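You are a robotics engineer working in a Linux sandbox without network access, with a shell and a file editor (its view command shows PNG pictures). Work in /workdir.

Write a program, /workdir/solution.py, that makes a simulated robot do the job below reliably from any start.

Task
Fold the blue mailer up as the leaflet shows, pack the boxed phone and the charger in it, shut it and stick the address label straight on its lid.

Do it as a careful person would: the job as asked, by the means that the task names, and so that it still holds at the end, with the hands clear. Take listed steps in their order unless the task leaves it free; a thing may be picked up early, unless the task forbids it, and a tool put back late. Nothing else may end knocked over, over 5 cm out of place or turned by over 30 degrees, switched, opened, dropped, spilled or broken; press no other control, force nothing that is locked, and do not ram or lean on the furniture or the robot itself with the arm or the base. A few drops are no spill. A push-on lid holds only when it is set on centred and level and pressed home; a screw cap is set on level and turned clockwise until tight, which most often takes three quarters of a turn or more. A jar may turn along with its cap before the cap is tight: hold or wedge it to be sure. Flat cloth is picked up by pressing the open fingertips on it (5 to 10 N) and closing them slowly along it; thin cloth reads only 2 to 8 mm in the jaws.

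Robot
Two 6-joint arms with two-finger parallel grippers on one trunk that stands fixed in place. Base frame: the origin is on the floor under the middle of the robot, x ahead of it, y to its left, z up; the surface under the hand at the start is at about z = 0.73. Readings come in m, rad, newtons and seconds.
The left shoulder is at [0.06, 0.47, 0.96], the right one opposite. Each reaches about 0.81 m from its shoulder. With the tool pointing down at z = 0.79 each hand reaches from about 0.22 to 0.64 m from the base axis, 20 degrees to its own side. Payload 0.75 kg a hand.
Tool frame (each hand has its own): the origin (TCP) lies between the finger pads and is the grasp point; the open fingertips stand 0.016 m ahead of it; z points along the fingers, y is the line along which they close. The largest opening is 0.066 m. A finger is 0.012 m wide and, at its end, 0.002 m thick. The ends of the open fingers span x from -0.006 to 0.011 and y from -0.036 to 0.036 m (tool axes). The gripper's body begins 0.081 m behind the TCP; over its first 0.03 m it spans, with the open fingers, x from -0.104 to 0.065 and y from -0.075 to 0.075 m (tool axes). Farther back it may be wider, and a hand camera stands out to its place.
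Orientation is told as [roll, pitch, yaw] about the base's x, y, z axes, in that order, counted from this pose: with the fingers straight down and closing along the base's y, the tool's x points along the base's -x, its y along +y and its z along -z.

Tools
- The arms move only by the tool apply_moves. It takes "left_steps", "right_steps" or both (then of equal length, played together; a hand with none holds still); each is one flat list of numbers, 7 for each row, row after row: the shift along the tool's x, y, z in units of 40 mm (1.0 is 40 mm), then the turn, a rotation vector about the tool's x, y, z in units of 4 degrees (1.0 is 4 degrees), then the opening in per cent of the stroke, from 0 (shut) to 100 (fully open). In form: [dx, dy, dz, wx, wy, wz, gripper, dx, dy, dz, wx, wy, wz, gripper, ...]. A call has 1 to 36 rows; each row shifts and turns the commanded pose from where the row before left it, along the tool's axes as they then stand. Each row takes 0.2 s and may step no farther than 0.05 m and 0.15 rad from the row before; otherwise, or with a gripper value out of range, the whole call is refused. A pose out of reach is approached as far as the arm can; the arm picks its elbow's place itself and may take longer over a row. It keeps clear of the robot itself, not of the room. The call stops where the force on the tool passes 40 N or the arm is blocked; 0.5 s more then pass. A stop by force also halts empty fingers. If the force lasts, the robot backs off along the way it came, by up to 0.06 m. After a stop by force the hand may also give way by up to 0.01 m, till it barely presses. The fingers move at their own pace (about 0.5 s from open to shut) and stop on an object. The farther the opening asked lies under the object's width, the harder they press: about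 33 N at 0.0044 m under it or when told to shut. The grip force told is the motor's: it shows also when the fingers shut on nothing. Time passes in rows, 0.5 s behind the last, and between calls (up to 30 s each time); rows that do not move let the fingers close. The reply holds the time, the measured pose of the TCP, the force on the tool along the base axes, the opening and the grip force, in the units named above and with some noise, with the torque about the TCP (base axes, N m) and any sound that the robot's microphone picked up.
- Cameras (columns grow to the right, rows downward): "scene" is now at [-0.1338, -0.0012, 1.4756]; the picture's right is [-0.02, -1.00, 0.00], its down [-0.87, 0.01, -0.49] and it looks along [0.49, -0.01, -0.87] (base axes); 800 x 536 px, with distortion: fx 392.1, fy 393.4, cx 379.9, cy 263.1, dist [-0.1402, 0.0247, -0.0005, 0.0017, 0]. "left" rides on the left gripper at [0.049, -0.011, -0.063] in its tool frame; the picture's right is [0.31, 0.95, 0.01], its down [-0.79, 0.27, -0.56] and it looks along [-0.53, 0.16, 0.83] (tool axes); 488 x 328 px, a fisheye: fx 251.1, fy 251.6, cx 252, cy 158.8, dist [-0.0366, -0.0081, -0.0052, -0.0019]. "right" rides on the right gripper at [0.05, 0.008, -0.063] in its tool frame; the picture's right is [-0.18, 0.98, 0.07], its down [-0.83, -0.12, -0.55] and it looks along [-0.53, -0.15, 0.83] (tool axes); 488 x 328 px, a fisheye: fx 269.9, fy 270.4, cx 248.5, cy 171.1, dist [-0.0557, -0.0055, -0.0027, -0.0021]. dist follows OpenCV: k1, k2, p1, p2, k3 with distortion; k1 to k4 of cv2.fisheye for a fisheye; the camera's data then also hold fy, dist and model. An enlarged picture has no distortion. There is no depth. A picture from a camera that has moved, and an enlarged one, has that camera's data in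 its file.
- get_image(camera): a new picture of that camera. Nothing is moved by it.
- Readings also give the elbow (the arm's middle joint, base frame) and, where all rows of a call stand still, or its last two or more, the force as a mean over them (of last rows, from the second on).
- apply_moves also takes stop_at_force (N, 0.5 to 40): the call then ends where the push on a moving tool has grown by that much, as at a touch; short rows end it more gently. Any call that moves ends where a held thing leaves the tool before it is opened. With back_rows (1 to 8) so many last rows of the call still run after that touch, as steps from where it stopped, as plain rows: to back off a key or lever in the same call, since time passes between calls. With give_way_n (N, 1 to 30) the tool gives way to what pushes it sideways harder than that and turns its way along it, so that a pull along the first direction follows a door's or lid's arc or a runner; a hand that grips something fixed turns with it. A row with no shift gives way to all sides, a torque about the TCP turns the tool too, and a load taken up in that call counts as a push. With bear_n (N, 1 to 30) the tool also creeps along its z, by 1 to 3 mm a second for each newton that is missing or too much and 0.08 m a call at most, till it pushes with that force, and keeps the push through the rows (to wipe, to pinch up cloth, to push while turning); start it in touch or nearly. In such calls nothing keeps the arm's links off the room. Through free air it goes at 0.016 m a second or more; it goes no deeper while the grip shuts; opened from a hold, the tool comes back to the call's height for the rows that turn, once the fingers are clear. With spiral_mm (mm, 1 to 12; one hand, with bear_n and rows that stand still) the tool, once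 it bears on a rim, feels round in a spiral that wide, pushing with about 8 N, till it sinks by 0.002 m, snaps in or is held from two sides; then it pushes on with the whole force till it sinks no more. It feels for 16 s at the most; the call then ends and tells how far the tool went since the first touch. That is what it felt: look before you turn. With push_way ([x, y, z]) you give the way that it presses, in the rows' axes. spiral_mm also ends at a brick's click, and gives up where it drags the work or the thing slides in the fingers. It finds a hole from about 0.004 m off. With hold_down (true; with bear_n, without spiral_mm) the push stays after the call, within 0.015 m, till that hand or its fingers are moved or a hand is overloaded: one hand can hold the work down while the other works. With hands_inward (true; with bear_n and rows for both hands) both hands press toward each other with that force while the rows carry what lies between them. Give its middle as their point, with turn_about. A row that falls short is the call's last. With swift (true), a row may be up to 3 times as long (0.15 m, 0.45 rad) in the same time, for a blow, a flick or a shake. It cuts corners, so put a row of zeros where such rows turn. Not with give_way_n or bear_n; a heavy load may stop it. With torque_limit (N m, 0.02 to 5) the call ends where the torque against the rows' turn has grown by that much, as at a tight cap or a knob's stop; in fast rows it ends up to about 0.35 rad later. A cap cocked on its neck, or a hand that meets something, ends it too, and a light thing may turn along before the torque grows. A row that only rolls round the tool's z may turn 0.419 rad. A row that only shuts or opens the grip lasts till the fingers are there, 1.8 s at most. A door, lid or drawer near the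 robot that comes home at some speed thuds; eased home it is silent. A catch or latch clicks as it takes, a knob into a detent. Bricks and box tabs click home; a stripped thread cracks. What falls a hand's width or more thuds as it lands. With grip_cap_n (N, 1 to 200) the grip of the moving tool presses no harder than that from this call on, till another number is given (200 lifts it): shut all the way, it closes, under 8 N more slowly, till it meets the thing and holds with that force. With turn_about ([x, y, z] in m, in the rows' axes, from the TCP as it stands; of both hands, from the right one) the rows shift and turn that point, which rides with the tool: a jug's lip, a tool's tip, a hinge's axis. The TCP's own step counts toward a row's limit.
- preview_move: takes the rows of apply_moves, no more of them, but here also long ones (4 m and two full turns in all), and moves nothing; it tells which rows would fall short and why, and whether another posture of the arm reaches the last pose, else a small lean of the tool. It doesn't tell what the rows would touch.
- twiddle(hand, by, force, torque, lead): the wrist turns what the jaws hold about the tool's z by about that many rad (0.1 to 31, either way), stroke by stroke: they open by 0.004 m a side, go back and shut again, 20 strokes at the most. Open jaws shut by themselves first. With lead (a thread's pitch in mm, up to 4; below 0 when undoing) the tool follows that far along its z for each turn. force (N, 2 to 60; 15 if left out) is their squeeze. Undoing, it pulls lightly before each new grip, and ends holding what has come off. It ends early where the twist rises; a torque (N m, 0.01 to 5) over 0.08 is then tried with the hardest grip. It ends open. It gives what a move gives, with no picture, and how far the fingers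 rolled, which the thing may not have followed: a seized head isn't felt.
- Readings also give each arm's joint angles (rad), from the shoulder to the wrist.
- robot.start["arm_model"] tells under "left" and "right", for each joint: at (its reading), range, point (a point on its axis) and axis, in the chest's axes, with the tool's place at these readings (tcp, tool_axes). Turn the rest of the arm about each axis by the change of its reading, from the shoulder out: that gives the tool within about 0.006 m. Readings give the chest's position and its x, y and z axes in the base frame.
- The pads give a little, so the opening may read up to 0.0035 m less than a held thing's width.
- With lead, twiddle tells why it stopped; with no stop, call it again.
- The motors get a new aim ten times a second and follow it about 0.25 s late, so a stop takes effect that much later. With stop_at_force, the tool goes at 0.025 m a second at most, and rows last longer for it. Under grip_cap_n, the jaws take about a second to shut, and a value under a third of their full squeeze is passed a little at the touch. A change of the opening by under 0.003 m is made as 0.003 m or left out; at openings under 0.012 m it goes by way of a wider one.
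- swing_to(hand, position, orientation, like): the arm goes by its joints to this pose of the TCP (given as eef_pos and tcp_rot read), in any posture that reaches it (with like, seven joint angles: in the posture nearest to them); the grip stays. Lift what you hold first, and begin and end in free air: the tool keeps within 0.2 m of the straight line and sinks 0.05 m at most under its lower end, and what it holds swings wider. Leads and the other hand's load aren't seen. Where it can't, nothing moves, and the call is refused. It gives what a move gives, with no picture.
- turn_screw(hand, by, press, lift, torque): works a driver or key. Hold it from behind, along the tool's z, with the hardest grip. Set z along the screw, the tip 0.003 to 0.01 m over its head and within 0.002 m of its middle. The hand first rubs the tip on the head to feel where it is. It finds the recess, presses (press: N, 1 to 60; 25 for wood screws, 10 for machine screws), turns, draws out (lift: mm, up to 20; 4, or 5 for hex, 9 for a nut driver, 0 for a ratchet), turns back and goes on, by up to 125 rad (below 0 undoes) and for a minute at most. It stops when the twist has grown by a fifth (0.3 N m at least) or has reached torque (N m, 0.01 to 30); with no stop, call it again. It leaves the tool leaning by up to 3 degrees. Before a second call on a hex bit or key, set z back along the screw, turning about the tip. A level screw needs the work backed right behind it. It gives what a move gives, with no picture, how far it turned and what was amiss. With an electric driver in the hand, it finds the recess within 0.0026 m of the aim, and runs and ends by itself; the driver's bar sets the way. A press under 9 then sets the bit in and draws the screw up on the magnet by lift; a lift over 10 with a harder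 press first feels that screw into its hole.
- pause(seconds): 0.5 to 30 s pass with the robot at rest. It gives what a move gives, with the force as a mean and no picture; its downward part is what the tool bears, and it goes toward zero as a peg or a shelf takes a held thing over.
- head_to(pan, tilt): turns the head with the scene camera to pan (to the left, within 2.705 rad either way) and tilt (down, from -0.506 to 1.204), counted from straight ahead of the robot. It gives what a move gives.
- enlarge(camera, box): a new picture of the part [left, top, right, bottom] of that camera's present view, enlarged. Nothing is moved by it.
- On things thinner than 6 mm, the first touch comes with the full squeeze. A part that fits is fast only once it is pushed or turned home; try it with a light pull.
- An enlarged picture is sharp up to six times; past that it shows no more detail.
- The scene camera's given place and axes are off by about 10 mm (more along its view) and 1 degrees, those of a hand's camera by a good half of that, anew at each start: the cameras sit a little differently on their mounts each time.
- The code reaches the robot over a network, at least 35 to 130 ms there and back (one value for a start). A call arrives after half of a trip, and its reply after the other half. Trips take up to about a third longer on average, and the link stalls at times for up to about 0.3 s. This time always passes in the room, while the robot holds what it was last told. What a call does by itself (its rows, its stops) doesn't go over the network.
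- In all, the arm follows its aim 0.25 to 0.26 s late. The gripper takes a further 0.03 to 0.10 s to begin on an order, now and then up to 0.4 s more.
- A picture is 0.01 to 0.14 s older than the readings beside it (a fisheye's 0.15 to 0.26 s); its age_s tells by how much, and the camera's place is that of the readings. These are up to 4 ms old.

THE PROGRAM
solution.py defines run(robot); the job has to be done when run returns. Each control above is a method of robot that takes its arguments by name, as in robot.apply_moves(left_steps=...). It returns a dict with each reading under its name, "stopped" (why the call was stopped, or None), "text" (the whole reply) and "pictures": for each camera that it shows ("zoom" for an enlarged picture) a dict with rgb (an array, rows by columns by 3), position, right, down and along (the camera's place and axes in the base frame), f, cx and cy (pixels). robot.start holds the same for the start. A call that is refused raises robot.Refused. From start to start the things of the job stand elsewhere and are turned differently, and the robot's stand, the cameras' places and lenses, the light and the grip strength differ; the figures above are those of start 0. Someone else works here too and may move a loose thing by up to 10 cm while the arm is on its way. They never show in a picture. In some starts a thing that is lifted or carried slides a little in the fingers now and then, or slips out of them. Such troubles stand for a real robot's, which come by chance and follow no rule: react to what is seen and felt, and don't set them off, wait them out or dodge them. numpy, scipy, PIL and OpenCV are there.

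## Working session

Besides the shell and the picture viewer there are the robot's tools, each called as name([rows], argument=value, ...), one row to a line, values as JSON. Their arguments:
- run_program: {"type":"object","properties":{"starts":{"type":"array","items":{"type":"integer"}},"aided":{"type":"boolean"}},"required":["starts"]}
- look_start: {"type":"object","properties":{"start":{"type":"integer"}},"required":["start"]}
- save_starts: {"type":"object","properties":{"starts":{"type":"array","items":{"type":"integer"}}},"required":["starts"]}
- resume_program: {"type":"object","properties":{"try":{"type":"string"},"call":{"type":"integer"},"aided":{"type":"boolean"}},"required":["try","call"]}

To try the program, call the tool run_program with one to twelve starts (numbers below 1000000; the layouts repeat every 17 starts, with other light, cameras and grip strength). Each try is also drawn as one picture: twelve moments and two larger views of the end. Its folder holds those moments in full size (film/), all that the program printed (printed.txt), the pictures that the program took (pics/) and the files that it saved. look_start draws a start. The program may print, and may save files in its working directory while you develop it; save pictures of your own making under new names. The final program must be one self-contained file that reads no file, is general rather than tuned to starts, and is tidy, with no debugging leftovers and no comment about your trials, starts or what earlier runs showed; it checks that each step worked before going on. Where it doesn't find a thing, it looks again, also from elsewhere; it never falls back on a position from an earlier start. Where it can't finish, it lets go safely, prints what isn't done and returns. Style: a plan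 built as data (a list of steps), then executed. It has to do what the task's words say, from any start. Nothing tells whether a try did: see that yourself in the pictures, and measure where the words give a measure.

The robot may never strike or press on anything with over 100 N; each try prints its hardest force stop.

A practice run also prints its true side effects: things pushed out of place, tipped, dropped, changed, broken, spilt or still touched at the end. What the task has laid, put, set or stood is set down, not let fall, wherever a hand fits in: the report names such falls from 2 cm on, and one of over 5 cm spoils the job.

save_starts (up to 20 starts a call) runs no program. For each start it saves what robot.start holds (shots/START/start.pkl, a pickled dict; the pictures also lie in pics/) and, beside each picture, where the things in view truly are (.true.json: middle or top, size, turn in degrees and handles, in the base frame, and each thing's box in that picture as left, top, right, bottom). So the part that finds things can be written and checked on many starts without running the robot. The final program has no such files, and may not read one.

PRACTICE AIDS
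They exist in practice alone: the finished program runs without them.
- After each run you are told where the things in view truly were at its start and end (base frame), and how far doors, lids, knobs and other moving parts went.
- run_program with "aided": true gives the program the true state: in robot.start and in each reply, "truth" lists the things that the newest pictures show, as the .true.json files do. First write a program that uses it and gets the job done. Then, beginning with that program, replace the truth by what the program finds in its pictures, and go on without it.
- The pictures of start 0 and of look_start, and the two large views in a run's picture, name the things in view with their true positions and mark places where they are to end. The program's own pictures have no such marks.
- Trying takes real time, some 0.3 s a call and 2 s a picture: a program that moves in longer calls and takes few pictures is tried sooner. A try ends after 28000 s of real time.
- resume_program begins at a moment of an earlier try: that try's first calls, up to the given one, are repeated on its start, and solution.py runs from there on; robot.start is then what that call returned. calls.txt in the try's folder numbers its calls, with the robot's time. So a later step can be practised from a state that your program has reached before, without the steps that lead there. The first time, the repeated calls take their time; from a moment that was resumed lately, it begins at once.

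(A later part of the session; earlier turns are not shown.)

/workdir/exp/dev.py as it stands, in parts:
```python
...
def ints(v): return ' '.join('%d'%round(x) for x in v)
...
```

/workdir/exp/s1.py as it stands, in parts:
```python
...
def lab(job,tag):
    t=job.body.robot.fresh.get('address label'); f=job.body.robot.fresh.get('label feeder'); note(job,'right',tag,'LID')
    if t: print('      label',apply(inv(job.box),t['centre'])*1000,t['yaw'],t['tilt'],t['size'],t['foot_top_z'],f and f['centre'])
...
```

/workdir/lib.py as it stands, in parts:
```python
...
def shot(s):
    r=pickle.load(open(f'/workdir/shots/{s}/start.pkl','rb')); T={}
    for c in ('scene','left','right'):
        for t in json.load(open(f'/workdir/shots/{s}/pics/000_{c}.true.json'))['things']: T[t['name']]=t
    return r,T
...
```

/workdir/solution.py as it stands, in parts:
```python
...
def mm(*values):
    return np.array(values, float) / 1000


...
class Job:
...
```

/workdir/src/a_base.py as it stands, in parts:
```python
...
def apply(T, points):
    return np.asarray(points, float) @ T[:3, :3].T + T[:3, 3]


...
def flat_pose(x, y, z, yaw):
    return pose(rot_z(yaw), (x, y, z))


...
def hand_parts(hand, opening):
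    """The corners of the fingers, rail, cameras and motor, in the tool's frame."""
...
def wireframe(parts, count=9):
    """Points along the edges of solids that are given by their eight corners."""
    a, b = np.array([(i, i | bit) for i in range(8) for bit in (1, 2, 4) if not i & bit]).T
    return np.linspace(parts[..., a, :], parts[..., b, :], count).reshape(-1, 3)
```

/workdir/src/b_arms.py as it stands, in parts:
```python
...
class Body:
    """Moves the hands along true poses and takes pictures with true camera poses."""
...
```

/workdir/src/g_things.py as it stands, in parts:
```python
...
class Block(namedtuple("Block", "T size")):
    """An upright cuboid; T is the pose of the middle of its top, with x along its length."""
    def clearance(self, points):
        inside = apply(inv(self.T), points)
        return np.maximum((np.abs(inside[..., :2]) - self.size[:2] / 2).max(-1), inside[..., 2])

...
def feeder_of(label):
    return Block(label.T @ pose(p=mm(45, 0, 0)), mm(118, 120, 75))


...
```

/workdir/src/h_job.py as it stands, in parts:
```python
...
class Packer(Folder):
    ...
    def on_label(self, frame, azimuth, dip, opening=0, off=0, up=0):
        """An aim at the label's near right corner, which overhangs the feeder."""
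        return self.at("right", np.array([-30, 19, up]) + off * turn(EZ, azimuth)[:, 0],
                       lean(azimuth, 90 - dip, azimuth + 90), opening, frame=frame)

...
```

```bash
cd /workdir; sed -n 330,600p src/h_job.py
```

```text
            T = self.box @ pose(R, crease - R @ crease) @ inv(self.box) @ hold.T
            return Aim(T, (0, 0, -force), apply(inv(T) @ self.box, crease))

        other, crease = OTHER[hand], mm(0, 93.4 * SIDE[hand], 0)
        self.hold_side(other)
        hold = self.body.arms[other].goal
        self.park(**{hand: 0})
        self.hold_down(hand, -20, 145, tilted(-4, 14, 0), 14)
        self.go(other, tipped(0, 0), tipped(17, 4), tipped(34, 4), step=12, rest=20)
        self.go(other, tipped(17, 0), tipped(6, 0), step=12)
        self.let_go(hand, (0, 20, 70))
        self.go(other, tipped(0, 0), hold, step=12)

    def roll_side(self, hand):
        """Push the side up by its edge, roll the inner wall over the ears and work its tab into the slot."""
        def lifting(outer, roll):
            place = spot("left inner", {"left outer": outer, "left inner": roll}, (-18, 215.1, 0))[0]
            return self.at(hand, place + [0, 4.5, -18], tilted(-3 - outer / 15, 10, 0), force=(0, -4, 0))

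        def rolling(roll):
            place, normal = spot("left inner", {"left outer": 90, "left inner": roll}, (roll / 18 - 18, 199, 0))
            place[1] += np.interp(roll, [20, 90], [2, 0])
            back, out = (np.interp(roll, [45, 65, 80, 130], keys) for keys in ([-9, -7, -7, -12], [10, 24, 24, 0]))
            reach = (np.interp(roll, [65, 75], [107.5, 95.5]) - place[1]) / np.cos(np.radians(out))
            axes = tilted(back, out, 0)
            return self.at(hand, place, axes, min(reach, 66) * (roll > 50), -np.sign(axes[1, 1]),
                           (0, -3, 4 * normal[2] - 2 * (roll > 80)))

        self.hold_side(OTHER[hand])
        self.park(**{hand: 0})
        outer, roll = self.angles[hand + " outer"], self.angles[hand + " inner"]
        x, y, z = spot("left inner", {"left outer": outer, "left inner": roll}, (-18, 215.1, 0))[0]
        axes, low = tilted(-3, 10, 0), max(3, z - 18)
        self.go(hand, self.at(hand, (x, y + 14, z + 40), axes), self.at(hand, (x, y + 10, low + 5), axes))
        self.go(hand, self.at(hand, (x, y + 8, low), axes), self.at(hand, (x, y - 1, low), axes, force=(0, -3, 0)), step=4)
        way = [(8, 22), (16, 38), (32, 50), (52, 50), (72, 48)]
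        self.angles.update({hand + " outer": 72, hand + " inner": 50})
        self.go(hand, *[lifting(*key) for key in way if 2 * key[0] + key[1] > 2 * outer + roll], rolling(45), step=8)
        self.angles.update({hand + " outer": 90, hand + " inner": 180})
        self.go(hand, *map(rolling, (55, 65, 75, 90, 105, 120, 140, 160, 175)), step=5)
        self.go(hand, self.on_side(hand, 20, 24), self.on_side(hand, 11, 24, 3), step=3)
        clicks = self.body.clicks
        self.go(hand, self.on_side(hand, 12), step=3, rest=4)
        self.gripped(hand, "rolled wall", 6, 12)
        for _ in range(3):
            caught = self.body.clicks > clicks
            self.go(hand, *[self.on_side(hand, 16, 0, 20, roll) for roll in (-10, -10, -10, 0)], step=3)
            if caught:
                break
        self.release(hand, 24)

    def open_lid_wide(self):
        self.hold_side("right")
        self.hold_flap("left")
        self.bend("left", -70, 0)
        self.wait(4)
        self.bend("left", -35, 0)
        self.park(left=90, right=0)

    def fold_flap(self):
        self.hold_flap("left")
        self.bend("left", 0, self.angles["flap"], 6)
        self.bend("left", 0, 138, 6)
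        self.wait(8)
        self.bend("left", 0, 75, 6)

    def fold_wing(self, hand):
        def finger(angle, force=3, off=0, out=0):
            axes = lean(np.interp(angle, [0, 60, 150], [75, 90, 108]), 72, 180)
            place, normal = touching("left wing", {"back": 90, "left wing": angle}, (165, 122), axes)
            return self.at(hand, place - off * normal - out * axes[:, 2], axes, force=force * normal)

        start = self.angles[hand + " wing"]
        self.hold_flap(OTHER[hand])
        if hand in self.grips:
            self.release(hand)
        else:
            self.park(**{hand: 180})
        self.bend(OTHER[hand], 0, 75, 6)
        self.go(hand, self.at(hand, (45, 195, 150), lean(75, 72, 180)), finger(start, 0, 14, 50), finger(start, 0, 14))
        self.go(hand, *map(finger, span(start, 155, 20)), step=8)
        self.wait(4)
        self.angles[hand + " wing"], self.spins[hand] = 90, 180
        self.go(hand, finger(135, 0), finger(110, 0), finger(90, 0), finger(90, 0, 0, 40), step=12)

    def on_lid(self, hand, lid, reach, y, axes, force=0, off=0):
        place, normal = spot("lid", {"back": 90, "lid": lid}, (110.4 + reach, y, -off))
        return self.at(hand, place, axes, force=force * normal)

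    def shut_lid(self):
        """The right hand leads the lid down while the left one pushes the tuck flap in behind the front wall."""
        def lead(lid, force=3.5, off=1):
            return self.on_lid("right", lid, 50, 4, tilted(20, 54, 175), force, off)

        def tuck(lid, flap, off=0, up=0):
            axes = tilted(-18, 14, 195)
            place, normal = touching("flap", {"back": 90, "lid": lid, "flap": flap},
                                     (np.interp(lid, [54, 66], [252, 241]), 0), axes)
            return self.at("left", place - off * normal + up * EZ, axes, force=5 * normal * (off == 0))

        if self.angles["lid"] < 40:
            self.hold_flap("left")
            self.park(right=180)
            self.bend("left", 48, 78)
        else:
            self.park(left=180, right=180)
        lid, flap = self.angles["lid"], self.angles["flap"]
        self.go("right", self.at("right", (30, 130, 150), tilted(10, 40, 180)), lead(lid, 0, 40), lead(lid, 0, 9))
        self.go("right", lead(lid), step=3)
        if "left" in self.grips:
            self.release("left", 16)
        self.angles.update(lid=53)
        self.go("right", lead(53), step=3)
        self.go("left", self.at("left", (-70, 120, 120), lean(70, 40, 160)), tuck(53, flap, 14, 10))
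        self.go("left", *[tuck(53, angle) for angle in span(flap, 116, 14)], step=4)
        self.angles.update(lid=66, flap=104)
        self.play({"left": [tuck(59, 116), tuck(66, 112)], "right": [lead(59), lead(67)]}, step=3)
        self.go("left", tuck(66, 100, 3), tuck(66, 100, 16, 25), self.at("left", (-65, 60, 135), tilted(0, 15, 180)), step=20)
        self.angles.update(lid=85, flap=93)
        self.go("right", lead(76), lead(85), step=3)
        self.press_lid()
        self.go("right", lead(85, 0), lead(85, 0, 13), step=3)
        self.let_go("right", (0, 20, 40))
        self.spins.update(left=180)
        self.park(right=180)
        self.wait(10)
        self.leave_lid()

    def press_lid(self):
        self.go("left", *[self.on_lid("left", 90, 80, 45, tilted(0, 15, 180), 0, off) for off in (50, 16)])
        self.go("left", self.on_lid("left", 90, 80, 45, tilted(0, 15, 180), 5), step=3, rest=2)

    def leave_lid(self):
        self.go("left", *[self.on_lid("left", 90, 80, 45, tilted(0, 15, 180), 0, off) for off in (0, 8)], step=2)
        self.let_go("left", (0, 20, 50))


class Packer(Folder):
    """Handles the phone, the charger and the label."""

    LABEL_PLACE = pose(p=mm(1, -16, LID_TOP))

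    def reaching(self, place):
        """The lean toward the left shoulder that the left hand needs to reach this place on the table."""
        x, y, _ = shoulder("left") - place
        return np.degrees(np.arctan2(y, x)), np.degrees(np.arcsin(np.clip((np.hypot(x, y) - 0.56) / 0.215, 0, 0.6)))

    def slide(self, name, goal):
        """Press two fingertips on a thing and slide it over the table."""
        def tips(place, z, force=(0, 0, 0)):
            return self.at("left", (0, 0, z), lean(azimuth, tilt, azimuth), 24, force=force, frame=pose(p=place))

        for attempt in range(4):
            start = self.things[name].T[:3, 3]
            azimuth, tilt = max(self.reaching(start), self.reaching(goal), key=lambda needed: needed[1])
            self.go("left", tips(start, 90), tips(start, 35), rest=1)
            if self.stays(name, "left"):
                break
        force = 4 * unit(goal - start) - 9 * EZ
        self.go("left", tips(start, 8))
        self.go("left", tips(start, 0), tips(start, 0, -9 * EZ), step=4)
        self.go("left", tips(start, 0, force), tips(goal, 0, force), tips(goal, 0, -9 * EZ), step=8)
        self.go("left", tips(goal, 0), tips(goal, 90), step=20)

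    def pick(self, name):
        def jaws(z, opening):
            return self.at("left", (0, 0, z), axes, opening, frame=frame)

        for attempt in range(4):
            thing = self.things[name]
            frame = pose(p=[*thing.T[:2, 3], self.box[2, 3]])
            self.spins["left"] = (np.degrees(yaw_of(thing.T)) - 30) % 180 + 30
            axes = lean(0, 0, self.spins["left"])
            self.go("left", jaws(110, 66), jaws(55, 66), rest=1)
            if self.stays(name, "left"):
                break
        else:
            raise Trouble(f"the {name} doesn't stay put")
        thing = self.things[name]
        frame = flat_pose(*thing.T[:2, 3], self.box[2, 3], wrap(2 * (yaw_of(thing.T) - np.radians(self.spins["left"]))) / 2)
        self.go("left", jaws(28, 66), jaws(5, 66), step=7)
        self.go("left", jaws(5, 0), grip={"left": 0}, grip_cap_n=20, rest=6)
        width = self.gripped("left", name, 1000 * thing.size[1] - 7, 1000 * thing.size[1] + 4)
        self.grips["left"] = name
        self.go("left", jaws(40, 0), step=10, carrying=True)
        return width

    def pack(self, name, level):
        """Lay a thing lengthwise in the middle of the mailer, on what lies there up to this level."""
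        def jaws(x, y, z, opening=0):
            return self.at("left", (x, y, z), lean(0, 0, 90), opening)

        self.park(left=90, right=self.spins["right"])
        width = self.pick(name)
        self.spins["left"] = 90
        self.go("left", jaws(-15, 205, 45), jaws(-10, 185, 88), jaws(-2, 0, 88), step=20, carrying=True)
        y = -self.slipped(name)
        self.go("left", jaws(-2, y, 88), jaws(-1, y, level + 25), step=15, carrying=True)
        self.go("left", jaws(-1, y, level + 5), step=4, rest=1)
        self.gripped("left", name, width - 3, width + 3)
        self.go("left", jaws(-1, y, level + 5, width + 7), grip={"left": (width + 7) / 1000}, grip_cap_n=200, rest=2)
        self.grips.pop("left", None)
        self.go("left", jaws(-1, y, level + 25, width + 10), step=5)
        self.go("left", jaws(-4, y, 90, width + 10))

    def on_label(self, frame, azimuth, dip, opening=0, off=0, up=0):
        """An aim at the label's near right corner, which overhangs the feeder."""
        return self.at("right", np.array([-30, 19, up]) + off * turn(EZ, azimuth)[:, 0],
                       lean(azimuth, 90 - dip, azimuth + 90), opening, frame=frame)

    def peel(self):
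        """Take the label off its feeder, and tell from which direction it is held."""
        def room(way):
            aim = self.on_label(self.things[LABEL].T, *way, 20, 20)
            return min(0.012, PLATFORM.clearance(apply(aim.T, wireframe(hand_parts("right", 0.02)))).min())

        for attempt in range(4):
            frame, way = self.things[LABEL].T, max([(115, 12), (108, 20), (104, 28), (100, 35), (94, 40)], key=room)
            self.go("right", self.on_label(frame, 100, 40, 20, 30, 60), self.on_label(frame, *way, 20, 25), rest=1)
            if self.stays(LABEL, "scene"):
                break
        else:
            raise Trouble("the label's feeder doesn't stay put")
        frame = self.things[LABEL].T
        self.go("right", self.on_label(frame, *way, 20), step=5, rest=1)
        self.go("right", self.on_label(frame, *way), step=4, rest=4)
        self.grips["right"] = LABEL
        self.go("right", self.on_label(frame, *way, up=40), step=2.5)
        self.go("right", self.on_label(frame, *way, up=70))
        return way[0]

    def on_print(self, y, z, force=0, opening=40):
        return self.at("left", (0, y, z), tilted(0, 12, 90), opening, force=(0, 0, -force), on=self.LABEL_PLACE)

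    def lay_label(self):
        """The left hand keeps the lid down while the label's edge lands, then pins that edge."""
        self.park(left=90, right=190)
        azimuth = self.peel()
        frame = self.box @ self.LABEL_PLACE
        self.go("right", self.on_label(frame, azimuth, 15, up=70), self.on_label(frame, azimuth, 15, up=45), step=20)
        frame = self.straightened(frame)
        self.go("left", self.on_print(55, 60), self.on_print(55, 10))
        self.go("left", self.on_print(55, 0, 5), step=4)
        self.go("right", self.on_label(frame, azimuth, 15, up=40), self.on_label(frame, azimuth, 15, up=12), step=3)
        self.go("left", self.on_print(55, 0), self.on_print(50, 14), self.on_print(18, 14), self.on_print(18, 0),
                self.on_print(18, 0, 5), step=5)
        self.go("right", self.on_label(frame, azimuth, 15, 10, up=12), rest=3)
        self.grips.pop("right", None)
        self.go("right", self.on_label(frame, azimuth, 15, 10, 26, 12), step=2)
        self.go("right", self.on_label(frame, 100, 35, 10, 70, 70))
        self.park(right=190)
        self.go("left", self.on_print(18, 0), self.on_print(18, 15), step=5)
        for y, opening in product((0, -20, 20), (20, 60)):
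            self.go("left", *[self.on_print(y, z, force, opening)
                              for z, force in ((14, 0), (0, 0), (0, 6), (0, 6), (0, 6), (0, 0), (14, 0))], step=5)
        self.let_go("left")
```

```bash
cd /workdir; cat src/i_plan.py; cat exp/dev.py exp/truth.py exp/all.py dry.py build.sh last.sh show.sh lib.py
```

```text
class Rehearsal(Packer):
    """Goes through steps without moving, and notes where the hands and the card would be, in the mailer's frame."""

    def __init__(self, job, steps):
        super().__init__(copy.copy(job.body))
        self.body.arms = copy.deepcopy(job.body.arms)
        self.box, self.angles = flat_pose(0.34, 0, job.box[2, 3], 0), dict(job.angles)
        self.poses, self.points = {hand: [] for hand in HANDS}, [card_points(self.angles)]
        for hand, arm in self.body.arms.items():
            arm.goal, arm.adrift = self.rest_aim(hand), False
            self.go(hand, arm.goal)
        for step in steps:
            step.action(self, *step.arguments)
            self.park_free_hands()
            self.angles.update(step.expected())
            self.points.append(card_points(self.angles))
        points = np.vstack(self.points)
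        points = points[points[:, 2].argsort()]
        self.points = points[np.unique(np.round(points[:, :2] / 0.008), axis=0, return_index=True)[1]]

    def play(self, paths, **options):
        for aims in self.body.waypoints(paths, 0.03, 0):
            for hand, aim in zip(paths, aims):
                self.body.arms[hand].goal, self.body.arms[hand].opening = aim, aim.opening
                self.poses[hand].append(inv(self.box) @ aim.T)
                self.points.append(apply(self.poses[hand][-1], wireframe(hand_parts(hand, aim.opening), 5)))

    def wait(self, seconds):
        pass

    def gripped(self, hand, what, low=1, high=4):
        return (low + high) / 2

    def pick(self, name):
        return 55

    def slipped(self, name):
        return 0

    def peel(self):
        return 115

    def straightened(self, frame):
        return frame

    def margins(self, box, obstacles):
        """The room (about mm) that joints and obstacles would leave with the mailer at this pose."""
        margins = [1000 * block.clearance(apply(box, self.points)).min() - 5 for block in obstacles]
        above = self.points[self.points[:, 2] > 0.02]
        margins.append(1000 * PLATFORM.clearance(apply(box, above)).min() - 2)
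        for hand, poses in self.poses.items():
            q = inverse(hand, box @ np.array(poses[::3]))
            margins += [70 * (q[:, 2].min() - 0.5), 140 * (q[:, 4].min() - 0.26), 140 * (3.0 - np.abs(q[:, 5]).max())]
        return np.array(margins)


def card_points(angles):
    return np.vstack([np.linspace(face, np.roll(face, 1, 0), 8).reshape(-1, 3)
                      for face in (slab(name, angles)[0] for name in PANELS)])


class Job(Packer):
    """Looks, chooses where to work, and carries out and checks the steps."""

    def survey(self):
        """Find the blank, and calibrate the arms and cameras on pictures of it."""
        body = self.body
        for hand in HANDS:
            body.swing(hand, self.aside(hand))
        body.call("head_to", pan=0, tilt=0.95)
        self.wide = body.look("scene")
        blank, share = find_blank(self.wide, 0.73)
        view = self.zoom(apply(blank, mm(60, 0, 0)), 0.29)
        sightings = [(view, match_blank(view, blank))]
        if share < 0.5 or sightings[0][1] is None:
            raise Trouble("the flat mailer isn't in sight")
        blank = calibrate(body, sightings, blank)[0]
        middle = flat_pose(np.clip(blank[0, 3], 0.3, 0.36), np.clip(blank[1, 3], -0.05, 0.05), blank[2, 3], 0)
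        for *tip, azimuth, tilt, spin in VIEWPOINTS:
            self.play({hand: [self.at(hand, tip, lean(azimuth, tilt, spin), 66, frame=middle)] for hand in HANDS}, rest=2)
            for hand in HANDS:
                body.arms[hand].learn_lag(body.reply)
                view = body.look(hand)
                edges = match_blank(view, blank)
                sightings += [(view, edges)] if edges else []
        blank, error = calibrate(body, sightings, blank)
        if error > 1.2 or min(sum(view.camera == hand for view, _ in sightings) for hand in HANDS) < 4:
            raise Trouble("the pictures of the flat mailer don't agree")
        self.box = blank
        self.play({hand: [Aim(self.aside(hand))] for hand in HANDS})
        for name in (PHONE, CHARGER, LABEL):
            self.locate(name)

    def aside(self, hand):
        return pose(DOWN, (0.26, 0.42 * SIDE[hand], 0.99))

    def zoom(self, middle, half):
        pixel = self.wide.project(middle)
        half = np.array([1, 0.67]) * half * self.wide.f[0] / np.linalg.norm(middle - self.wide.T[:3, 3])
        pixel = np.clip(pixel, half, self.wide.size - half)
        return self.body.look("scene", [*pixel - half, *pixel + half])

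    def stays(self, name, camera):
        """Look at a thing anew, and tell whether it is still where it was."""
        before = self.things[name].T
        self.locate(name, camera)
        after = self.things[name].T
        return np.linalg.norm(after[:2, 3] - before[:2, 3]) < 0.012 and abs(wrap(2 * (yaw_of(after) - yaw_of(before)))) < 0.4

    def work_pose(self, rehearsal, box, angles):
        """The pose for the mailer, within an unhindered push from this one, that leaves the rehearsed steps most room."""
        def cost(T):
            lack = np.maximum(24 - rehearsal.margins(T, obstacles), 0)
            return np.sqrt((lack ** 2).sum()) + 12 * abs(yaw_of(T)) + 30 * np.linalg.norm(T[:3, 3] - box[:3, 3])

        def unhindered(T):
            room = [min(block.clearance(apply(blend(box, T, s), card)).min() for block in obstacles[1:])
                    for s in np.linspace(0, 1, 8)]
            return min(room) > min(0.008, room[0] - 0.002)

        obstacles, card = [BACKDROP, self.things[LABEL], feeder_of(self.things[LABEL])], card_points(angles)
        best = np.array([0.35, 0.03, 0])
        for pitch, count in ((0.025, 4), (0.01, 2), (0.004, 1)):
            near = best + pitch * np.array(list(product(range(-count, count + 1), repeat=3))) * [1, 1, 5]
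            poses = sorted([box] + [flat_pose(x, y, box[2, 3], yaw) for x, y, yaw in near], key=cost)
            goal = next(filter(unhindered, poses))
            best = np.array([*goal[:2, 3], yaw_of(goal)])
        room = [rehearsal.margins(T, obstacles).min() for T in (box, goal)]
        return box if room[0] > min(10, room[1] - 3) else goal

    def make_room(self, steps):
        for attempt in range(2):
            if self.angles["flap"] > 45:
                return
            goal = self.work_pose(Rehearsal(self, steps), self.box, self.angles)
            if goal is self.box:
                return
            self.move_mailer(goal)
            self.park_free_hands()
            self.see()

    def swept(self):
        """The points near the table that the card and the hands will pass in the course of the job."""
        ahead, points = copy.copy(self), []
        for steps in PLAN:
            rehearsal = Rehearsal(ahead, steps)
            goal = self.work_pose(rehearsal, ahead.box, ahead.angles)
            points += [apply(blend(ahead.box, goal, s), card_points(ahead.angles)) for s in np.linspace(0.2, 1, 5)]
            points.append(apply(goal, rehearsal.points))
            ahead.box, ahead.angles = goal, rehearsal.angles
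        points = np.vstack(points)
        points = points[points[:, 2] < self.box[2, 3] + 0.03]
        return np.unique(np.round(points / 0.006) * 0.006 * [1, 1, 0], axis=0)

    def clear_table(self):
        """Slide the phone and the charger out of the way of the folding and into easy reach."""
        def lack(name, shift):
            thing, other = self.things[name], self.things[CHARGER if name == PHONE else PHONE]
            way = [thing._replace(T=pose(p=s * shift) @ thing.T) for s in np.linspace(0, 1, 6)]
            passing = [block.clearance(np.vstack([blank, other.points()]) * [1, 1, 0]).min() for block in way]
            (near, _, _), (far, left, _) = way[-1].points().min(0), way[-1].points().max(0)
            return np.maximum([0.014 - way[-1].clearance(swept).min(),
                               0.035 - way[-1].clearance(other.points() * [1, 1, 0]).min(),
                               np.linalg.norm((way[-1].T[:3, 3] - shoulder("left"))[:2]) - 0.56,
                               3 * (min(0.006, passing[0] - 0.001) - min(passing)),
                               min(0.22 - near, -shift[0]), min(far - 0.58, shift[0]), min(left - 0.46, shift[1])], 0).sum()

        swept, blank = self.swept(), apply(self.box, card_points(self.angles))
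        shifts = [mm(x, y, 0) for x in range(-165, 166, 15) for y in range(-45, 256, 15)]
        for name in sorted((PHONE, CHARGER), key=lambda name: -self.things[name].T[1, 3]) * 2:
            now = lack(name, np.zeros(3))
            if now > 0.005:
                shift = min(shifts, key=lambda shift: lack(name, shift) + 0.02 * np.linalg.norm(shift))
                if lack(name, shift) < now - 0.004:
                    self.slide(name, self.things[name].T[:3, 3] + shift + 0.006 * unit(shift))
                    self.go("left", Aim(self.aside("left")))
                    self.locate(name)

    def stand_clear(self):
        """Let go of everything safely and bring the hands to rest."""
        for hand, arm in self.body.arms.items():
            self.body.resync(hand)
            if self.grips.get(hand) in (PHONE, CHARGER):
                self.set_down(hand)
        for hand in HANDS:
            if not np.allclose(self.body.arms[hand].goal.T, self.rest_aim(hand).T, atol=0.03):
                self.release(hand, min(66, 1000 * self.body.reply[hand + "_grip_width"] + 14))
        self.park(**self.spins)

    def set_down(self, hand):
        T = self.body.arms[hand].goal.T
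        try:
            self.go(hand, Aim(pose(p=(self.box[2, 3] + TIP + 0.004 - T[2, 3]) * EZ) @ T), step=5, stop_at_force=12)
        except Trouble:
            self.body.resync(hand)

    def done(self, step):
        if callable(step.goal):
            return step.goal(self, *step.arguments)
        return all(low <= self.angles[name] <= high for name, (low, _, high) in step.goal.items())

    def carry_out(self, step, following):
        for attempt in range(4):
            if self.done(step):
                return
            try:
                self.make_room([step] + following)
                step.action(self, *step.arguments)
                self.park_free_hands()
            except Trouble as trouble:
                print(f"{step.name}: {trouble}")
                self.stand_clear()
            self.angles.update(step.expected())
            self.see(*step.expected())
        if not self.done(step):
            raise Trouble("it didn't work in four tries")


class Step(namedtuple("Step", "name action arguments goal")):
    """The goal is a check, or gives for some creases the least, the usual and the greatest angle afterwards."""

    def expected(self):
        return {} if callable(self.goal) else {name: usual for name, (_, usual, _) in self.goal.items()}


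VIEWPOINTS = [(50, 150, 170, 0, 10, 180), (70, 150, 115, 0, 25, 180), (20, 170, 110, 90, 5, 140),
              (40, 140, 130, 180, 25, 100), (80, 150, 105, 0, 0, 80), (40, 150, 120, 180, 25, 30),
              (0, 140, 110, 30, 30, 90), (0, 130, 120, 100, 15, 200)]

# The steps of one stage are done with the mailer in one place.
PLAN = [
    [Step("lift the edge of a wing", Job.prise_wing, (), {"left wing": (7, 11, 40)}),
     Step("raise the back wall", Job.raise_back, (), {"back": (25, 38, 100)})],
    [Step("lift the edge of the front wall", Job.prise_front, (), {"front": (8, 13, 100)}),
     Step("fold the front wall up", Job.fold_front, (), {"front": (76, 85, 105)}),
     Step("fold the back wall up", Job.fold_back, (), {"back": (70, 80, 100)}),
     *[Step(f"fold the {hand} {wall} ear in", action, (hand,), {f"{hand} {wall} ear": (78, 90, 115)})
       for hand in HANDS for wall, action in (("back", Job.fold_back_ear), ("front", Job.fold_front_ear))]],
    *[[Step(f"crease the {hand} side wall", Job.crease_side, (hand,), {hand + " outer": (4, 12, 95)}),
       Step(f"roll and lock the {hand} side wall", Job.roll_side, (hand,),
            {hand + " outer": (85, 90, 95), hand + " inner": (174, 180, 186)})] for hand in HANDS],
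    [Step("bend the lid back", Job.open_lid_wide, (), {"lid": (-55, -34, -26)}),
     Step("pack the boxed phone", Job.pack, (PHONE, 3), lambda job, *a: job.packed(*a)),
     Step("pack the charger", Job.pack, (CHARGER, 20), lambda job, *a: job.packed(*a))],
    [Step("fold the tuck flap", Job.fold_flap, (), {"flap": (62, 75, 110)}),
     *[Step(f"fold the {hand} wing", Job.fold_wing, (hand,), {hand + " wing": (84, 92, 120)}) for hand in HANDS[::-1]],
     Step("shut the lid", Job.shut_lid, (), {"lid": (86, 90, 96), "flap": (80, 90, 110)}),
     Step("stick the address label on", Job.lay_label, (), lambda job: job.labelled())]]


import pickle, sys, os, traceback, time
np.set_printoptions(suppress=True, linewidth=220, precision=1)
LONG={'front':'front wall','back':'back wall','lid':'lid','flap':'tuck flap'}; SHORT={'front':'F','back':'B','lid':'L','flap':'T'}
for _s in HANDS:
    for _a,_b,_c in (('front ear','front ear','fe'),('back ear','back ear','be'),('outer','outer wall','o'),('top','wall top','t'),('inner','inner wall','i'),('wing','lid wing','w')):
        LONG[_s+' '+_a]=_s+' '+_b; SHORT[_s+' '+_a]=_s[0]+_c
class Spy:
    def __init__(s,robot): s.r=robot; s.start=robot.start; s.Refused=robot.Refused; s.n=0; s.truth={}; s.fresh={}; s.shown={}; s.note(robot.start)
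    def note(s,r):
        for t in r.get('truth') or []: s.truth[t['name']]=t; s.fresh[t['name']]=t
        f=s.fresh; m=f.get('blue mailer'); P='blue mailer '
        if m and r.get('truth'):
            X=rot_z(np.radians(m['yaw']+90))[:,0]
            for par,ch,sg in (('back wall','back ear',1),('front wall','front ear',-1),('lid','lid wing',1)):
                for h in HANDS:
                    c=f.get(P+h+' '+ch)
                    if c and P+par not in f and (par!='lid' or P+'back wall' in f):
                        a=np.array(c['axis'])*SIDE[h]; a=np.degrees(np.arctan2(sg*a[2],a@X)); a=(a+90)%360-90
                        f[P+par]={'now':a-(f[P+'back wall']['now'] if par=='lid' else 0)}
    def __getattr__(s,name):
        def f(**k):
            s.n+=1
            if name not in('get_image','enlarge'): s.fresh={}
            r=getattr(s.r,name)(**k); s.note(r)
            if r.get('stopped'): print('   STOP',s.n,r['stopped'][:160])
            for line in r['text'].split('\n'):
                key=line.split(':')[0]
                if name not in('get_image','enlarge') and not key.startswith(('left_','right_','left joints','right joints','chest','head pan','stopped','stops so')) and key!='t': print('   TEXT',s.n,line[:200])
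            return r
        return f
def true_angles(spy): return {n:spy.fresh['blue mailer '+l]['now'] for n,l in LONG.items() if 'blue mailer '+l in spy.fresh}
def true_state(job):
    f=job.body.robot.fresh; P=[]; A=true_angles(job.body.robot); B=None
    for h in HANDS:
        t=A.pop(h+' top',None); i=A.pop(h+' inner',None)
        if t is not None and i is not None: A[h+' inner']=t+i
    for n in ('front','back','left outer','right outer'):
        t=f.get('blue mailer '+LONG[n])
        if t and 'pivot' in t: P.append((PANELS[n][1],t['pivot']))
    m=f.get('blue mailer')
    if m: P.append((np.zeros(3),m['centre']))
    if m or len(P)>1:
        yaw=np.radians(m['yaw']+90) if m else yaw_of(job.box); a,b=map(np.array,zip(*P))
        x=least_squares(lambda x:np.r_[(apply(flat_pose(x[0],x[1],0,x[2]),a)-b)[:,:2].ravel(),(x[2]-yaw)*(0.057 if m else 1e-4)],[0.3,0,yaw]).x
        B=flat_pose(x[0],x[1],job.box[2,3],x[2])
    return B,A
def changes(spy):
    out=''
    for n,a in true_angles(spy).items():
        if abs(a-spy.shown.get(n,0))>=1.5: spy.shown[n]=a; out+=' %s%.0f'%(SHORT[n],a+.01)
    for n,k in (('blue mailer','box'),(PHONE,'ph'),(CHARGER,'ch'),(LABEL,'lab'),('label feeder','feed')):
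        m=spy.fresh.get(n)
        if m:
            v=np.array([*np.array(m['centre'])*1000,m['yaw']+90*(k in('box','lab')),m['tilt']])
            if np.abs(v-spy.shown.get(k,0)).max()>=2: spy.shown[k]=v; out+=' %s(%.0f %.0f %.0f y%.0f t%.0f)'%(k,*v)
    return out
def ints(v): return ' '.join('%d'%round(x) for x in v)
def _trace(self,paths,step=30,_play=Hands.play,**o):
    f=sys._getframe(1)
    while f.f_code.co_name=='go': f=f.f_back
    try: _play(self,paths,step,**o)
    finally:
        b=self.body; B=self.box if self.box is not None else np.eye(4); s=''
        for h in paths:
            a=paths[h][-1]; p=apply(inv(B)@b.where(h),a.at)*1000
            if f.f_code.co_name!='park': s+=' %s[%s] e[%s] F[%s] g%.1f'%(h[0].upper(),ints(p),ints(p-apply(inv(B)@a.T,a.at)*1000),ints(np.array(b.reply[h+'_force'])@B[:3,:3]),b.reply[h+'_grip_width']*1000)
        print('#%d %s%s |%s'%(b.robot.n,f.f_code.co_name,s,changes(b.robot)))
class _P(pickle.Pickler):
    def persistent_id(s,o):
        if isinstance(o,type) and globals().get(o.__name__) is o and o.__module__==Spy.__module__: return o.__name__
class _U(pickle.Unpickler):
    def persistent_load(s,n): return globals()[n]
def dump(o,path):
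    with open(path,'wb') as f: _P(f).dump(o)
def load(path): return _U(open(path,'rb')).load()
def small(v): v=copy.copy(v); v.rgb=v.rgb.astype(np.uint8); return v
def save(job,name):
    r=job.body.robot; job.body.robot=None; rep=job.body.reply; job.body.reply={k:v for k,v in rep.items() if k!='pictures'}
    w=job.wide; job.wide=copy.copy(w); job.wide.rgb=None
    dump((job,r.n,r.truth,r.shown),'ck_%s.pkl'%name); job.body.robot=r; job.wide=w; job.body.reply=rep
def resume(spy,path):
    job,spy.n,spy.truth,spy.shown=load('/workdir/runs/'+path); job.body.robot=spy; return job
STEPS=[(s,st[i+1:]) for st in PLAN for i,s in enumerate(st)]
def steps(job,first=0,last=99):
    for k,(s,rest) in list(enumerate(STEPS))[first:last+1]:
        save(job,k); print('STEP',k,s.name,'call',job.body.robot.n,'t',round(job.body.reply['t'])); job.carry_out(s,rest)
    save(job,k+1); print('END',k+1,'call',job.body.robot.n,'t',round(job.body.reply['t']))
def run(robot):
    sys.stdout=open('out.txt','w',buffering=1); Hands.play=_trace
    try: main(Spy(robot))
    except Exception: traceback.print_exc(file=sys.stdout)
def hands_now(job): return {h:(job.body.where(h),job.body.reply[h+'_grip_width']) for h in HANDS}
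def true_thing(job,name):
    t=job.body.robot.truth[name]; s=np.array(t['size'])
    if name==LABEL: return Block(flat_pose(*t['centre'][:2],job.box[2,3]+FEEDER_HEIGHT,np.radians(t['yaw']+90)),mm(76,56,0))
    return Block(flat_pose(*t['centre'][:2],job.box[2,3]+s[2],np.radians(t['yaw'])),s)
def _see(job,*names):
    v=job.zoom(apply(job.box,mm(60,0,40)),0.27); B,A=true_state(job)
    dump(dict(view=small(v),box=job.box,angles=dict(job.angles),names=names,B=B,A=A,hands=hands_now(job),truth=job.body.robot.fresh),'see_%03d.pkl'%job.body.robot.n)
    job.angles.update(A); job.box=job.box if B is None else B
    print('#%d see'%job.body.robot.n,{n:A.get(n) and round(A[n]) for n in names},changes(job.body.robot))
def snap(job,kind,name,v): dump(dict(view=small(v),box=job.box,name=name,things=dict(job.things),hands=hands_now(job),truth=job.body.robot.truth),'%s_%03d.pkl'%(kind,job.body.robot.n))
def _locate(job,name,camera='scene'):
    if camera=='scene':
        snap(job,'area',name,job.zoom(np.array([0.42,-0.3 if name==LABEL else 0.27,0.75]),0.33))
        v=job.zoom(true_thing(job,name).T[:3,3],0.12)
    else: v=job.body.look(camera)
    snap(job,'thing',name,v); job.things[name]=true_thing(job,name); print('#%d locate'%job.body.robot.n,name,changes(job.body.robot))
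def _slipped(job,name):
    snap(job,'held',name,job.body.look('left')); snap(job,'held',name,job.zoom(apply(job.box,mm(0,0,85)),0.12))
    return 1000*apply(inv(job.box),job.body.robot.truth[name]['centre'])[1]
def _packed(job,name,level):
    snap(job,'packed',name,job.zoom(apply(job.box,mm(0,0,30)),0.12))
    return np.abs(apply(inv(job.box),job.body.robot.truth[name]['centre'])).max()<0.04
def _straightened(job,frame):
    snap(job,'held',LABEL,job.zoom(apply(frame,mm(0,0,35)),0.1)); return frame
def _labelled(job):
    snap(job,'packed',LABEL,job.zoom(apply(job.box,mm(0,0,60)),0.12))
    return np.abs(apply(inv(job.box),job.body.robot.truth[LABEL]['centre'])[:2]).max()<0.04
Job.see,Job.locate,Job.slipped,Job.packed,Job.straightened,Job.labelled=_see,_locate,_slipped,_packed,_straightened,_labelled
def main(robot):
    job=Job(Body(robot)); job.survey(); save(job,'cal'); print('CAL call',robot.n,job.box[:3,3]*1000,np.degrees(yaw_of(job.box)),robot.truth.get('blue mailer'))
    job.clear_table(); job.park_free_hands(); job.see(); steps(job)
"""offline kinematic dry run of the whole plan on a saved start: python3 dry.py START [v]"""
exec(open('/workdir/lib.py').read()); exec(open('/workdir/exp/truth.py').read())
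import itertools, functools
from scipy.spatial import ConvexHull
def dense(P):
    H=ConvexHull(P); E={tuple(sorted(e)) for s in H.simplices for e in itertools.combinations(s,2)}
    return np.vstack([P]+[P[a]+(P[b]-P[a])*np.linspace(0,1,2+int(np.linalg.norm(P[b]-P[a])/0.006))[1:-1,None] for a,b in E]),np.unique(np.round(H.equations,6),axis=0),P.mean(0),np.linalg.norm(P-P.mean(0),axis=1).max()
@functools.lru_cache(None)
def parts(o,h): return dict(zip('f1 f2 root1 root2 rail cam d405 motor'.split(),map(dense,hand_parts(h,o/1000))))
PAN={n:dense(slab(n,{}).reshape(-1,3)) for n in PANELS}
def gap(A,TA,B,TB):
    X=inv(TB)@TA
    if np.linalg.norm(apply(X,A[2])-B[2])>A[3]+B[3]+.012: return 99
    a=(apply(X,A[0])@B[1][:,:3].T+B[1][:,3]).max(1).min(); b=(apply(inv(X),B[0])@A[1][:,:3].T+A[1][:,3]).max(1).min()
    return min(a,b)*1000
def clear(job,st,h):
    out={}
    def put(k,g,what):
        if k not in out or g<out[k][0]: out[k]=(g,what)
    T,o=st[h]; o2=OTHER[h]; PP={m:job.box@panel_pose(m,job.angles) for m in PAN} if V else {}
    for n,P in parts(round(o*1000),h).items():
        W=apply(T,P[0]); put('plat',1000*PLATFORM.clearance(W).min(),h[0]+n)
        for k,b in job.things.items(): put(k,1000*(feeder_of(b) if k==LABEL else b).clearance(W).min(),h[0]+n)
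        if not V: continue
        if n[0]!='f': put('table',(W[:,2].min()-job.box[2,3])*1000,h[0]+n)
        for m,Q in parts(round(st[o2][1]*1000),o2).items(): put('hands',gap(P,T,Q,st[o2][0]),h[0]+n+'/'+m)
        for m,Q in PAN.items():
            if n[0]=='f' and m=='floor': continue
            put('fing' if n[0]=='f' else 'body',gap(P,T,Q,PP[m]),h[0]+n+'/'+m)
    return out
class Dry:
    Refused=KeyError
    def __init__(s,k): s.n=0; s.start,s.truth=shot(k); s.fresh={}
ROWS=[]; _cf=Arm.command_for
def cf(self,goal):
    r=_cf(self,goal); ROWS.append((self.hand,self.q.copy(),{h:(a.goal.T,a.opening if goal.opening is None or a is not self else goal.opening) for h,a in job.body.arms.items() if a.goal})); return r
Arm.command_for=cf
def call(self,name,**k):
    self.robot.n+=1; r=dict(self.reply); r['stopped']=None
    r['t']+=k.get('seconds',0)+0.7+0.2*len(k.get('left_steps',k.get('right_steps',[])))/7
    for h,a in self.arms.items():
        if a.q is None: continue
        T=forward(h,a.q)[0]; r[h+'_eef_pos']=T[:3,3]; r[h+'_tcp_rot']=Rotation.from_matrix(T[:3,:3]@DOWN).as_euler('xyz'); r[h+'_joint angles']=np.insert(a.q,2,0); r[h+'_grip_width']=max(a.opening,0.002)
    self.reply=r; return r
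Body.call=call; _mv=Body.move
def mv(self,paths,*a,**k):
    ROWS.clear(); r=_mv(self,paths,*a,**k); best={}
    for h,q,st in ROWS[::-3]:
        for key,v in clear(job,st,h).items():
            if key not in best or v[0]<best[key][0]: best[key]=v
    Q=np.array([q for _,q,_ in ROWS]); f=sys._getframe(1)
    while f.f_code.co_name in('go','play','mv2'): f=f.f_back
    w=' '.join('%s %.0f(%s)'%(k,*v) for k,v in best.items() if v[0]<(3 if k=='fing' else 8) and not(f.f_code.co_name in('pick','slide','peel') and k in job.things) and not (k=='fing' and globals()['STEP']<0.016))
    if Q[:,4].min()<0.3: w+=' q5 %.2f'%Q[:,4].min()
    if Q[:,2].min()<0.58: w+=' q3 %.2f'%Q[:,2].min()
    if abs(Q[:,5]).max()>2.9: w+=' q6 %.2f'%abs(Q[:,5]).max()
    if Q[:,4].max()>2.05: w+=' q5 %.2f'%Q[:,4].max()
    if w: print('  %s<%s:%d %s'%(f.f_code.co_name,f.f_back.f_code.co_name,f.f_lineno,'+'.join(h[0] for h in paths)),w)
def mv2(self,paths,step,**k): globals()['STEP']=step; mv(self,paths,step,**k)
Body.move=mv2
DONE=set()
Job.see=lambda *a:None; Job.stays=lambda *a:True; Job.gripped=Rehearsal.gripped; Job.straightened=lambda s,f:(DONE.add(LABEL),f)[1]; Job.locate=lambda *a:None
Job.slipped=lambda s,n:(DONE.add(n),s.things.pop(n),0)[2]; Job.packed=lambda s,n,l:n in DONE; Job.labelled=lambda s:LABEL in DONE
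_sl=Job.slide
def sl(s,n,g): print(' slide',n,ints(s.things[n].T[:2,3]*1000),'->',ints(g[:2]*1000)); _sl(s,n,g); s.things[n].T[:3,3]=g
Job.slide=sl; _wp=Job.work_pose
def wp(s,r,b,a):
    g=_wp(s,r,b,a)
    if sys._getframe(1).f_code.co_name=='make_room' and g is not b: print(' pose',CUR[:22],ints([*g[:2,3]*1000,np.degrees(yaw_of(g))]),'|',ints(np.minimum(99,r.margins(g,[BACKDROP,s.things[LABEL],feeder_of(s.things[LABEL])]))))
    return g
Job.work_pose=wp
V='v' in sys.argv
for k in [int(a) for a in sys.argv[1:] if a!='v']:
    robot=Dry(k); job=Job(Body(robot)); DONE.clear(); m=robot.truth['blue mailer']; t0=time.time()
    job.box=flat_pose(*m['centre'][:2],m['foot_top_z'][0],np.radians(m['yaw']+90)); print('START',k,m['centre'],m['yaw']+90)
    for n,d in ((PHONE,dict(centre=[.45,.38],yaw=0,size=[.132,.056,.017])),(CHARGER,dict(centre=[.3,.42],yaw=0,size=[.056,.04,.017]))): robot.truth.setdefault(n,d)
    job.things={n:true_thing(job,n) for n in (PHONE,CHARGER,LABEL)}
    for h in HANDS: job.body.swing(h,job.aside(h))
    try:
        job.clear_table(); job.park_free_hands()
        for s,rest in STEPS:
            CUR=s.name
            if V: print(s.name,round(job.body.reply['t']))
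            job.carry_out(s,rest)
    except Trouble as e: print("TROUBLE",e,[(f.name,f.lineno) for f in traceback.extract_tb(e.__traceback__)][1:4])
    print(' t',round(job.body.reply['t']),'cpu',round(time.time()-t0))
#!/bin/bash
cd /workdir; cat src/*.py exp/dev.py "$@" > solution.py; python3 -m py_compile solution.py
#!/bin/bash
cd /workdir; d=$(ls -dt runs/* | head -1); echo $d; cat $d/out.txt | cut -c1-${1:-230}
#!/bin/bash
cd /workdir; ./last.sh $3; d=$(ls -dt runs/* | head -1); python3 mont.py pics/m.png ${2:-3} $((1500/${2:-3})) $(ls $d/pics/*.png | tail -${1:-3})
import glob,pickle,json,sys
for _f in sorted(glob.glob('/workdir/src/*.py')): exec(compile(open(_f).read(),_f,'exec'))
exec(open('/workdir/exp/dev.py').read())
def shot(s):
    r=pickle.load(open(f'/workdir/shots/{s}/start.pkl','rb')); T={}
    for c in ('scene','left','right'):
        for t in json.load(open(f'/workdir/shots/{s}/pics/000_{c}.true.json'))['things']: T[t['name']]=t
    return r,T
def pic(path):
    d=json.load(open(path[:-4]+'.json')); d['rgb']=cv2.imread(path)[...,::-1]; return View(d)
```

```bash
cd /workdir; cat > /tmp/a.py <<'E'
exec(open('/workdir/lib.py').read())
for k in range(17):
    r,T=shot(k); s='%2d '%k
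    for n in ('blue mailer',PHONE,CHARGER,LABEL):
        t=T.get(n); s+=' | %4.0f %4.0f y%4.0f'%(t['centre'][0]*1000,t['centre'][1]*1000,t['yaw']+90*(n in('blue mailer',LABEL))) if t else ' |      --       '
    print(s,' z%.0f'%(1000*T['blue mailer']['foot_top_z'][0]),[ (n[:9],ints(np.array(t['centre'][:2])*100)) for n,t in T.items() if not n.startswith('blue m') and n not in (PHONE,CHARGER,LABEL,'label feeder') and 'centre' in t])
E
python3 /tmp/a.py
```

```text
 0  |  317  -63 y   3 |  469  300 y -59 |  259  244 y 174 |  404 -347 y   7  z730 []
 1  |  324  -37 y  -4 |  395  352 y -53 |  270  309 y-124 |  507 -308 y  41  z733 []
 2  |  351  -75 y -15 |  492  336 y  -8 |  286  322 y-132 |  458 -342 y -24  z732 []
 3  |  335   25 y -10 |  576  292 y 131 |  388  339 y 124 |  278 -305 y  -4  z735 []
 4  |  355  -42 y   2 |  532  398 y  56 |  443  217 y-104 |  490 -326 y  -3  z725 []
 5  |  294   73 y -33 |  418  439 y-101 |  267  320 y 128 |  428 -215 y -24  z731 []
 6  |  334  -61 y   8 |  450  225 y 155 |  332  326 y  97 |  450 -358 y -25  z732 []
 7  |  326  -28 y  -4 |  386  406 y-134 |  543  123 y  65 |  442 -308 y   7  z727 []
 8  |  338    2 y   7 |  522  420 y -39 |  520  267 y -76 |  505 -302 y   0  z727 []
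 9  |  308   54 y   1 |  594  256 y 140 |  467  295 y-113 |  512 -209 y  13  z720 []
10  |  269   19 y  -7 |  466  292 y-149 |  249  375 y 146 |  399 -221 y -19  z730 []
11  |  313   65 y -12 |  544  259 y  43 |  281  327 y 111 |  354 -286 y  24  z731 []
12  |  347  -18 y  -3 |  420  395 y  99 |  282  345 y-142 |  474 -288 y  -5  z735 []
13  |  332  -87 y  -6 |  537   73 y 178 |  268  262 y -77 |  458 -444 y -16  z720 []
14  |  358   63 y -36 |  635  186 y  -1 |  524  381 y 104 |  478 -389 y  11  z734 []
15  |  374  -41 y  12 |  520  188 y -27 |  252  354 y -23 |  468 -375 y -24  z729 []
16  |  358  -77 y  11 |  452  228 y -19 |  345  270 y  -2 |  513 -297 y -12  z731 []
```

```bash
cd /workdir; cat > /tmp/a.py <<'E'
exec(open('/workdir/lib.py').read())
class B: start={}
job=Job(Body(B)); lab=Block(flat_pose(.45,-.3,.8,0),mm(76,56,0))
for way in [(115,12),(110,12),(108,12),(105,12),(108,20),(104,20),(104,28),(100,28),(100,35),(96,35),(94,40)]:
    r=[]
    for off in (0,10,20):
        aim=job.on_label(lab.T,*way,20,off)
        r.append([round(1000*feeder_of(lab).clearance(apply(aim.T,wireframe(p,30))).min()) for p in hand_parts('right',.02)])
    print(way,np.min(r,0))
E
python3 /tmp/a.py
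```

```text
(115, 12) [10 11 22 23 51 77 60 54]
(110, 12) [10  9 22 22 51 72 60 54]
(108, 12) [10  8 22 21 52 71 60 54]
(105, 12) [10  6 22 21 52 68 60 53]
(108, 20) [ 9  8 30 21 50 69 54 51]
(104, 20) [ 9  5 30 20 49 65 54 50]
(104, 28) [ 9  6 37 19 48 63 52 49]
(100, 28) [ 9  4 37 19 48 60 51 49]
(100, 35) [ 9  4 43 22 49 60 52 49]
(96, 35) [ 9  1 43 21 47 57 51 48]
(94, 40) [ 9  2 46 22 47 55 51 48]
```

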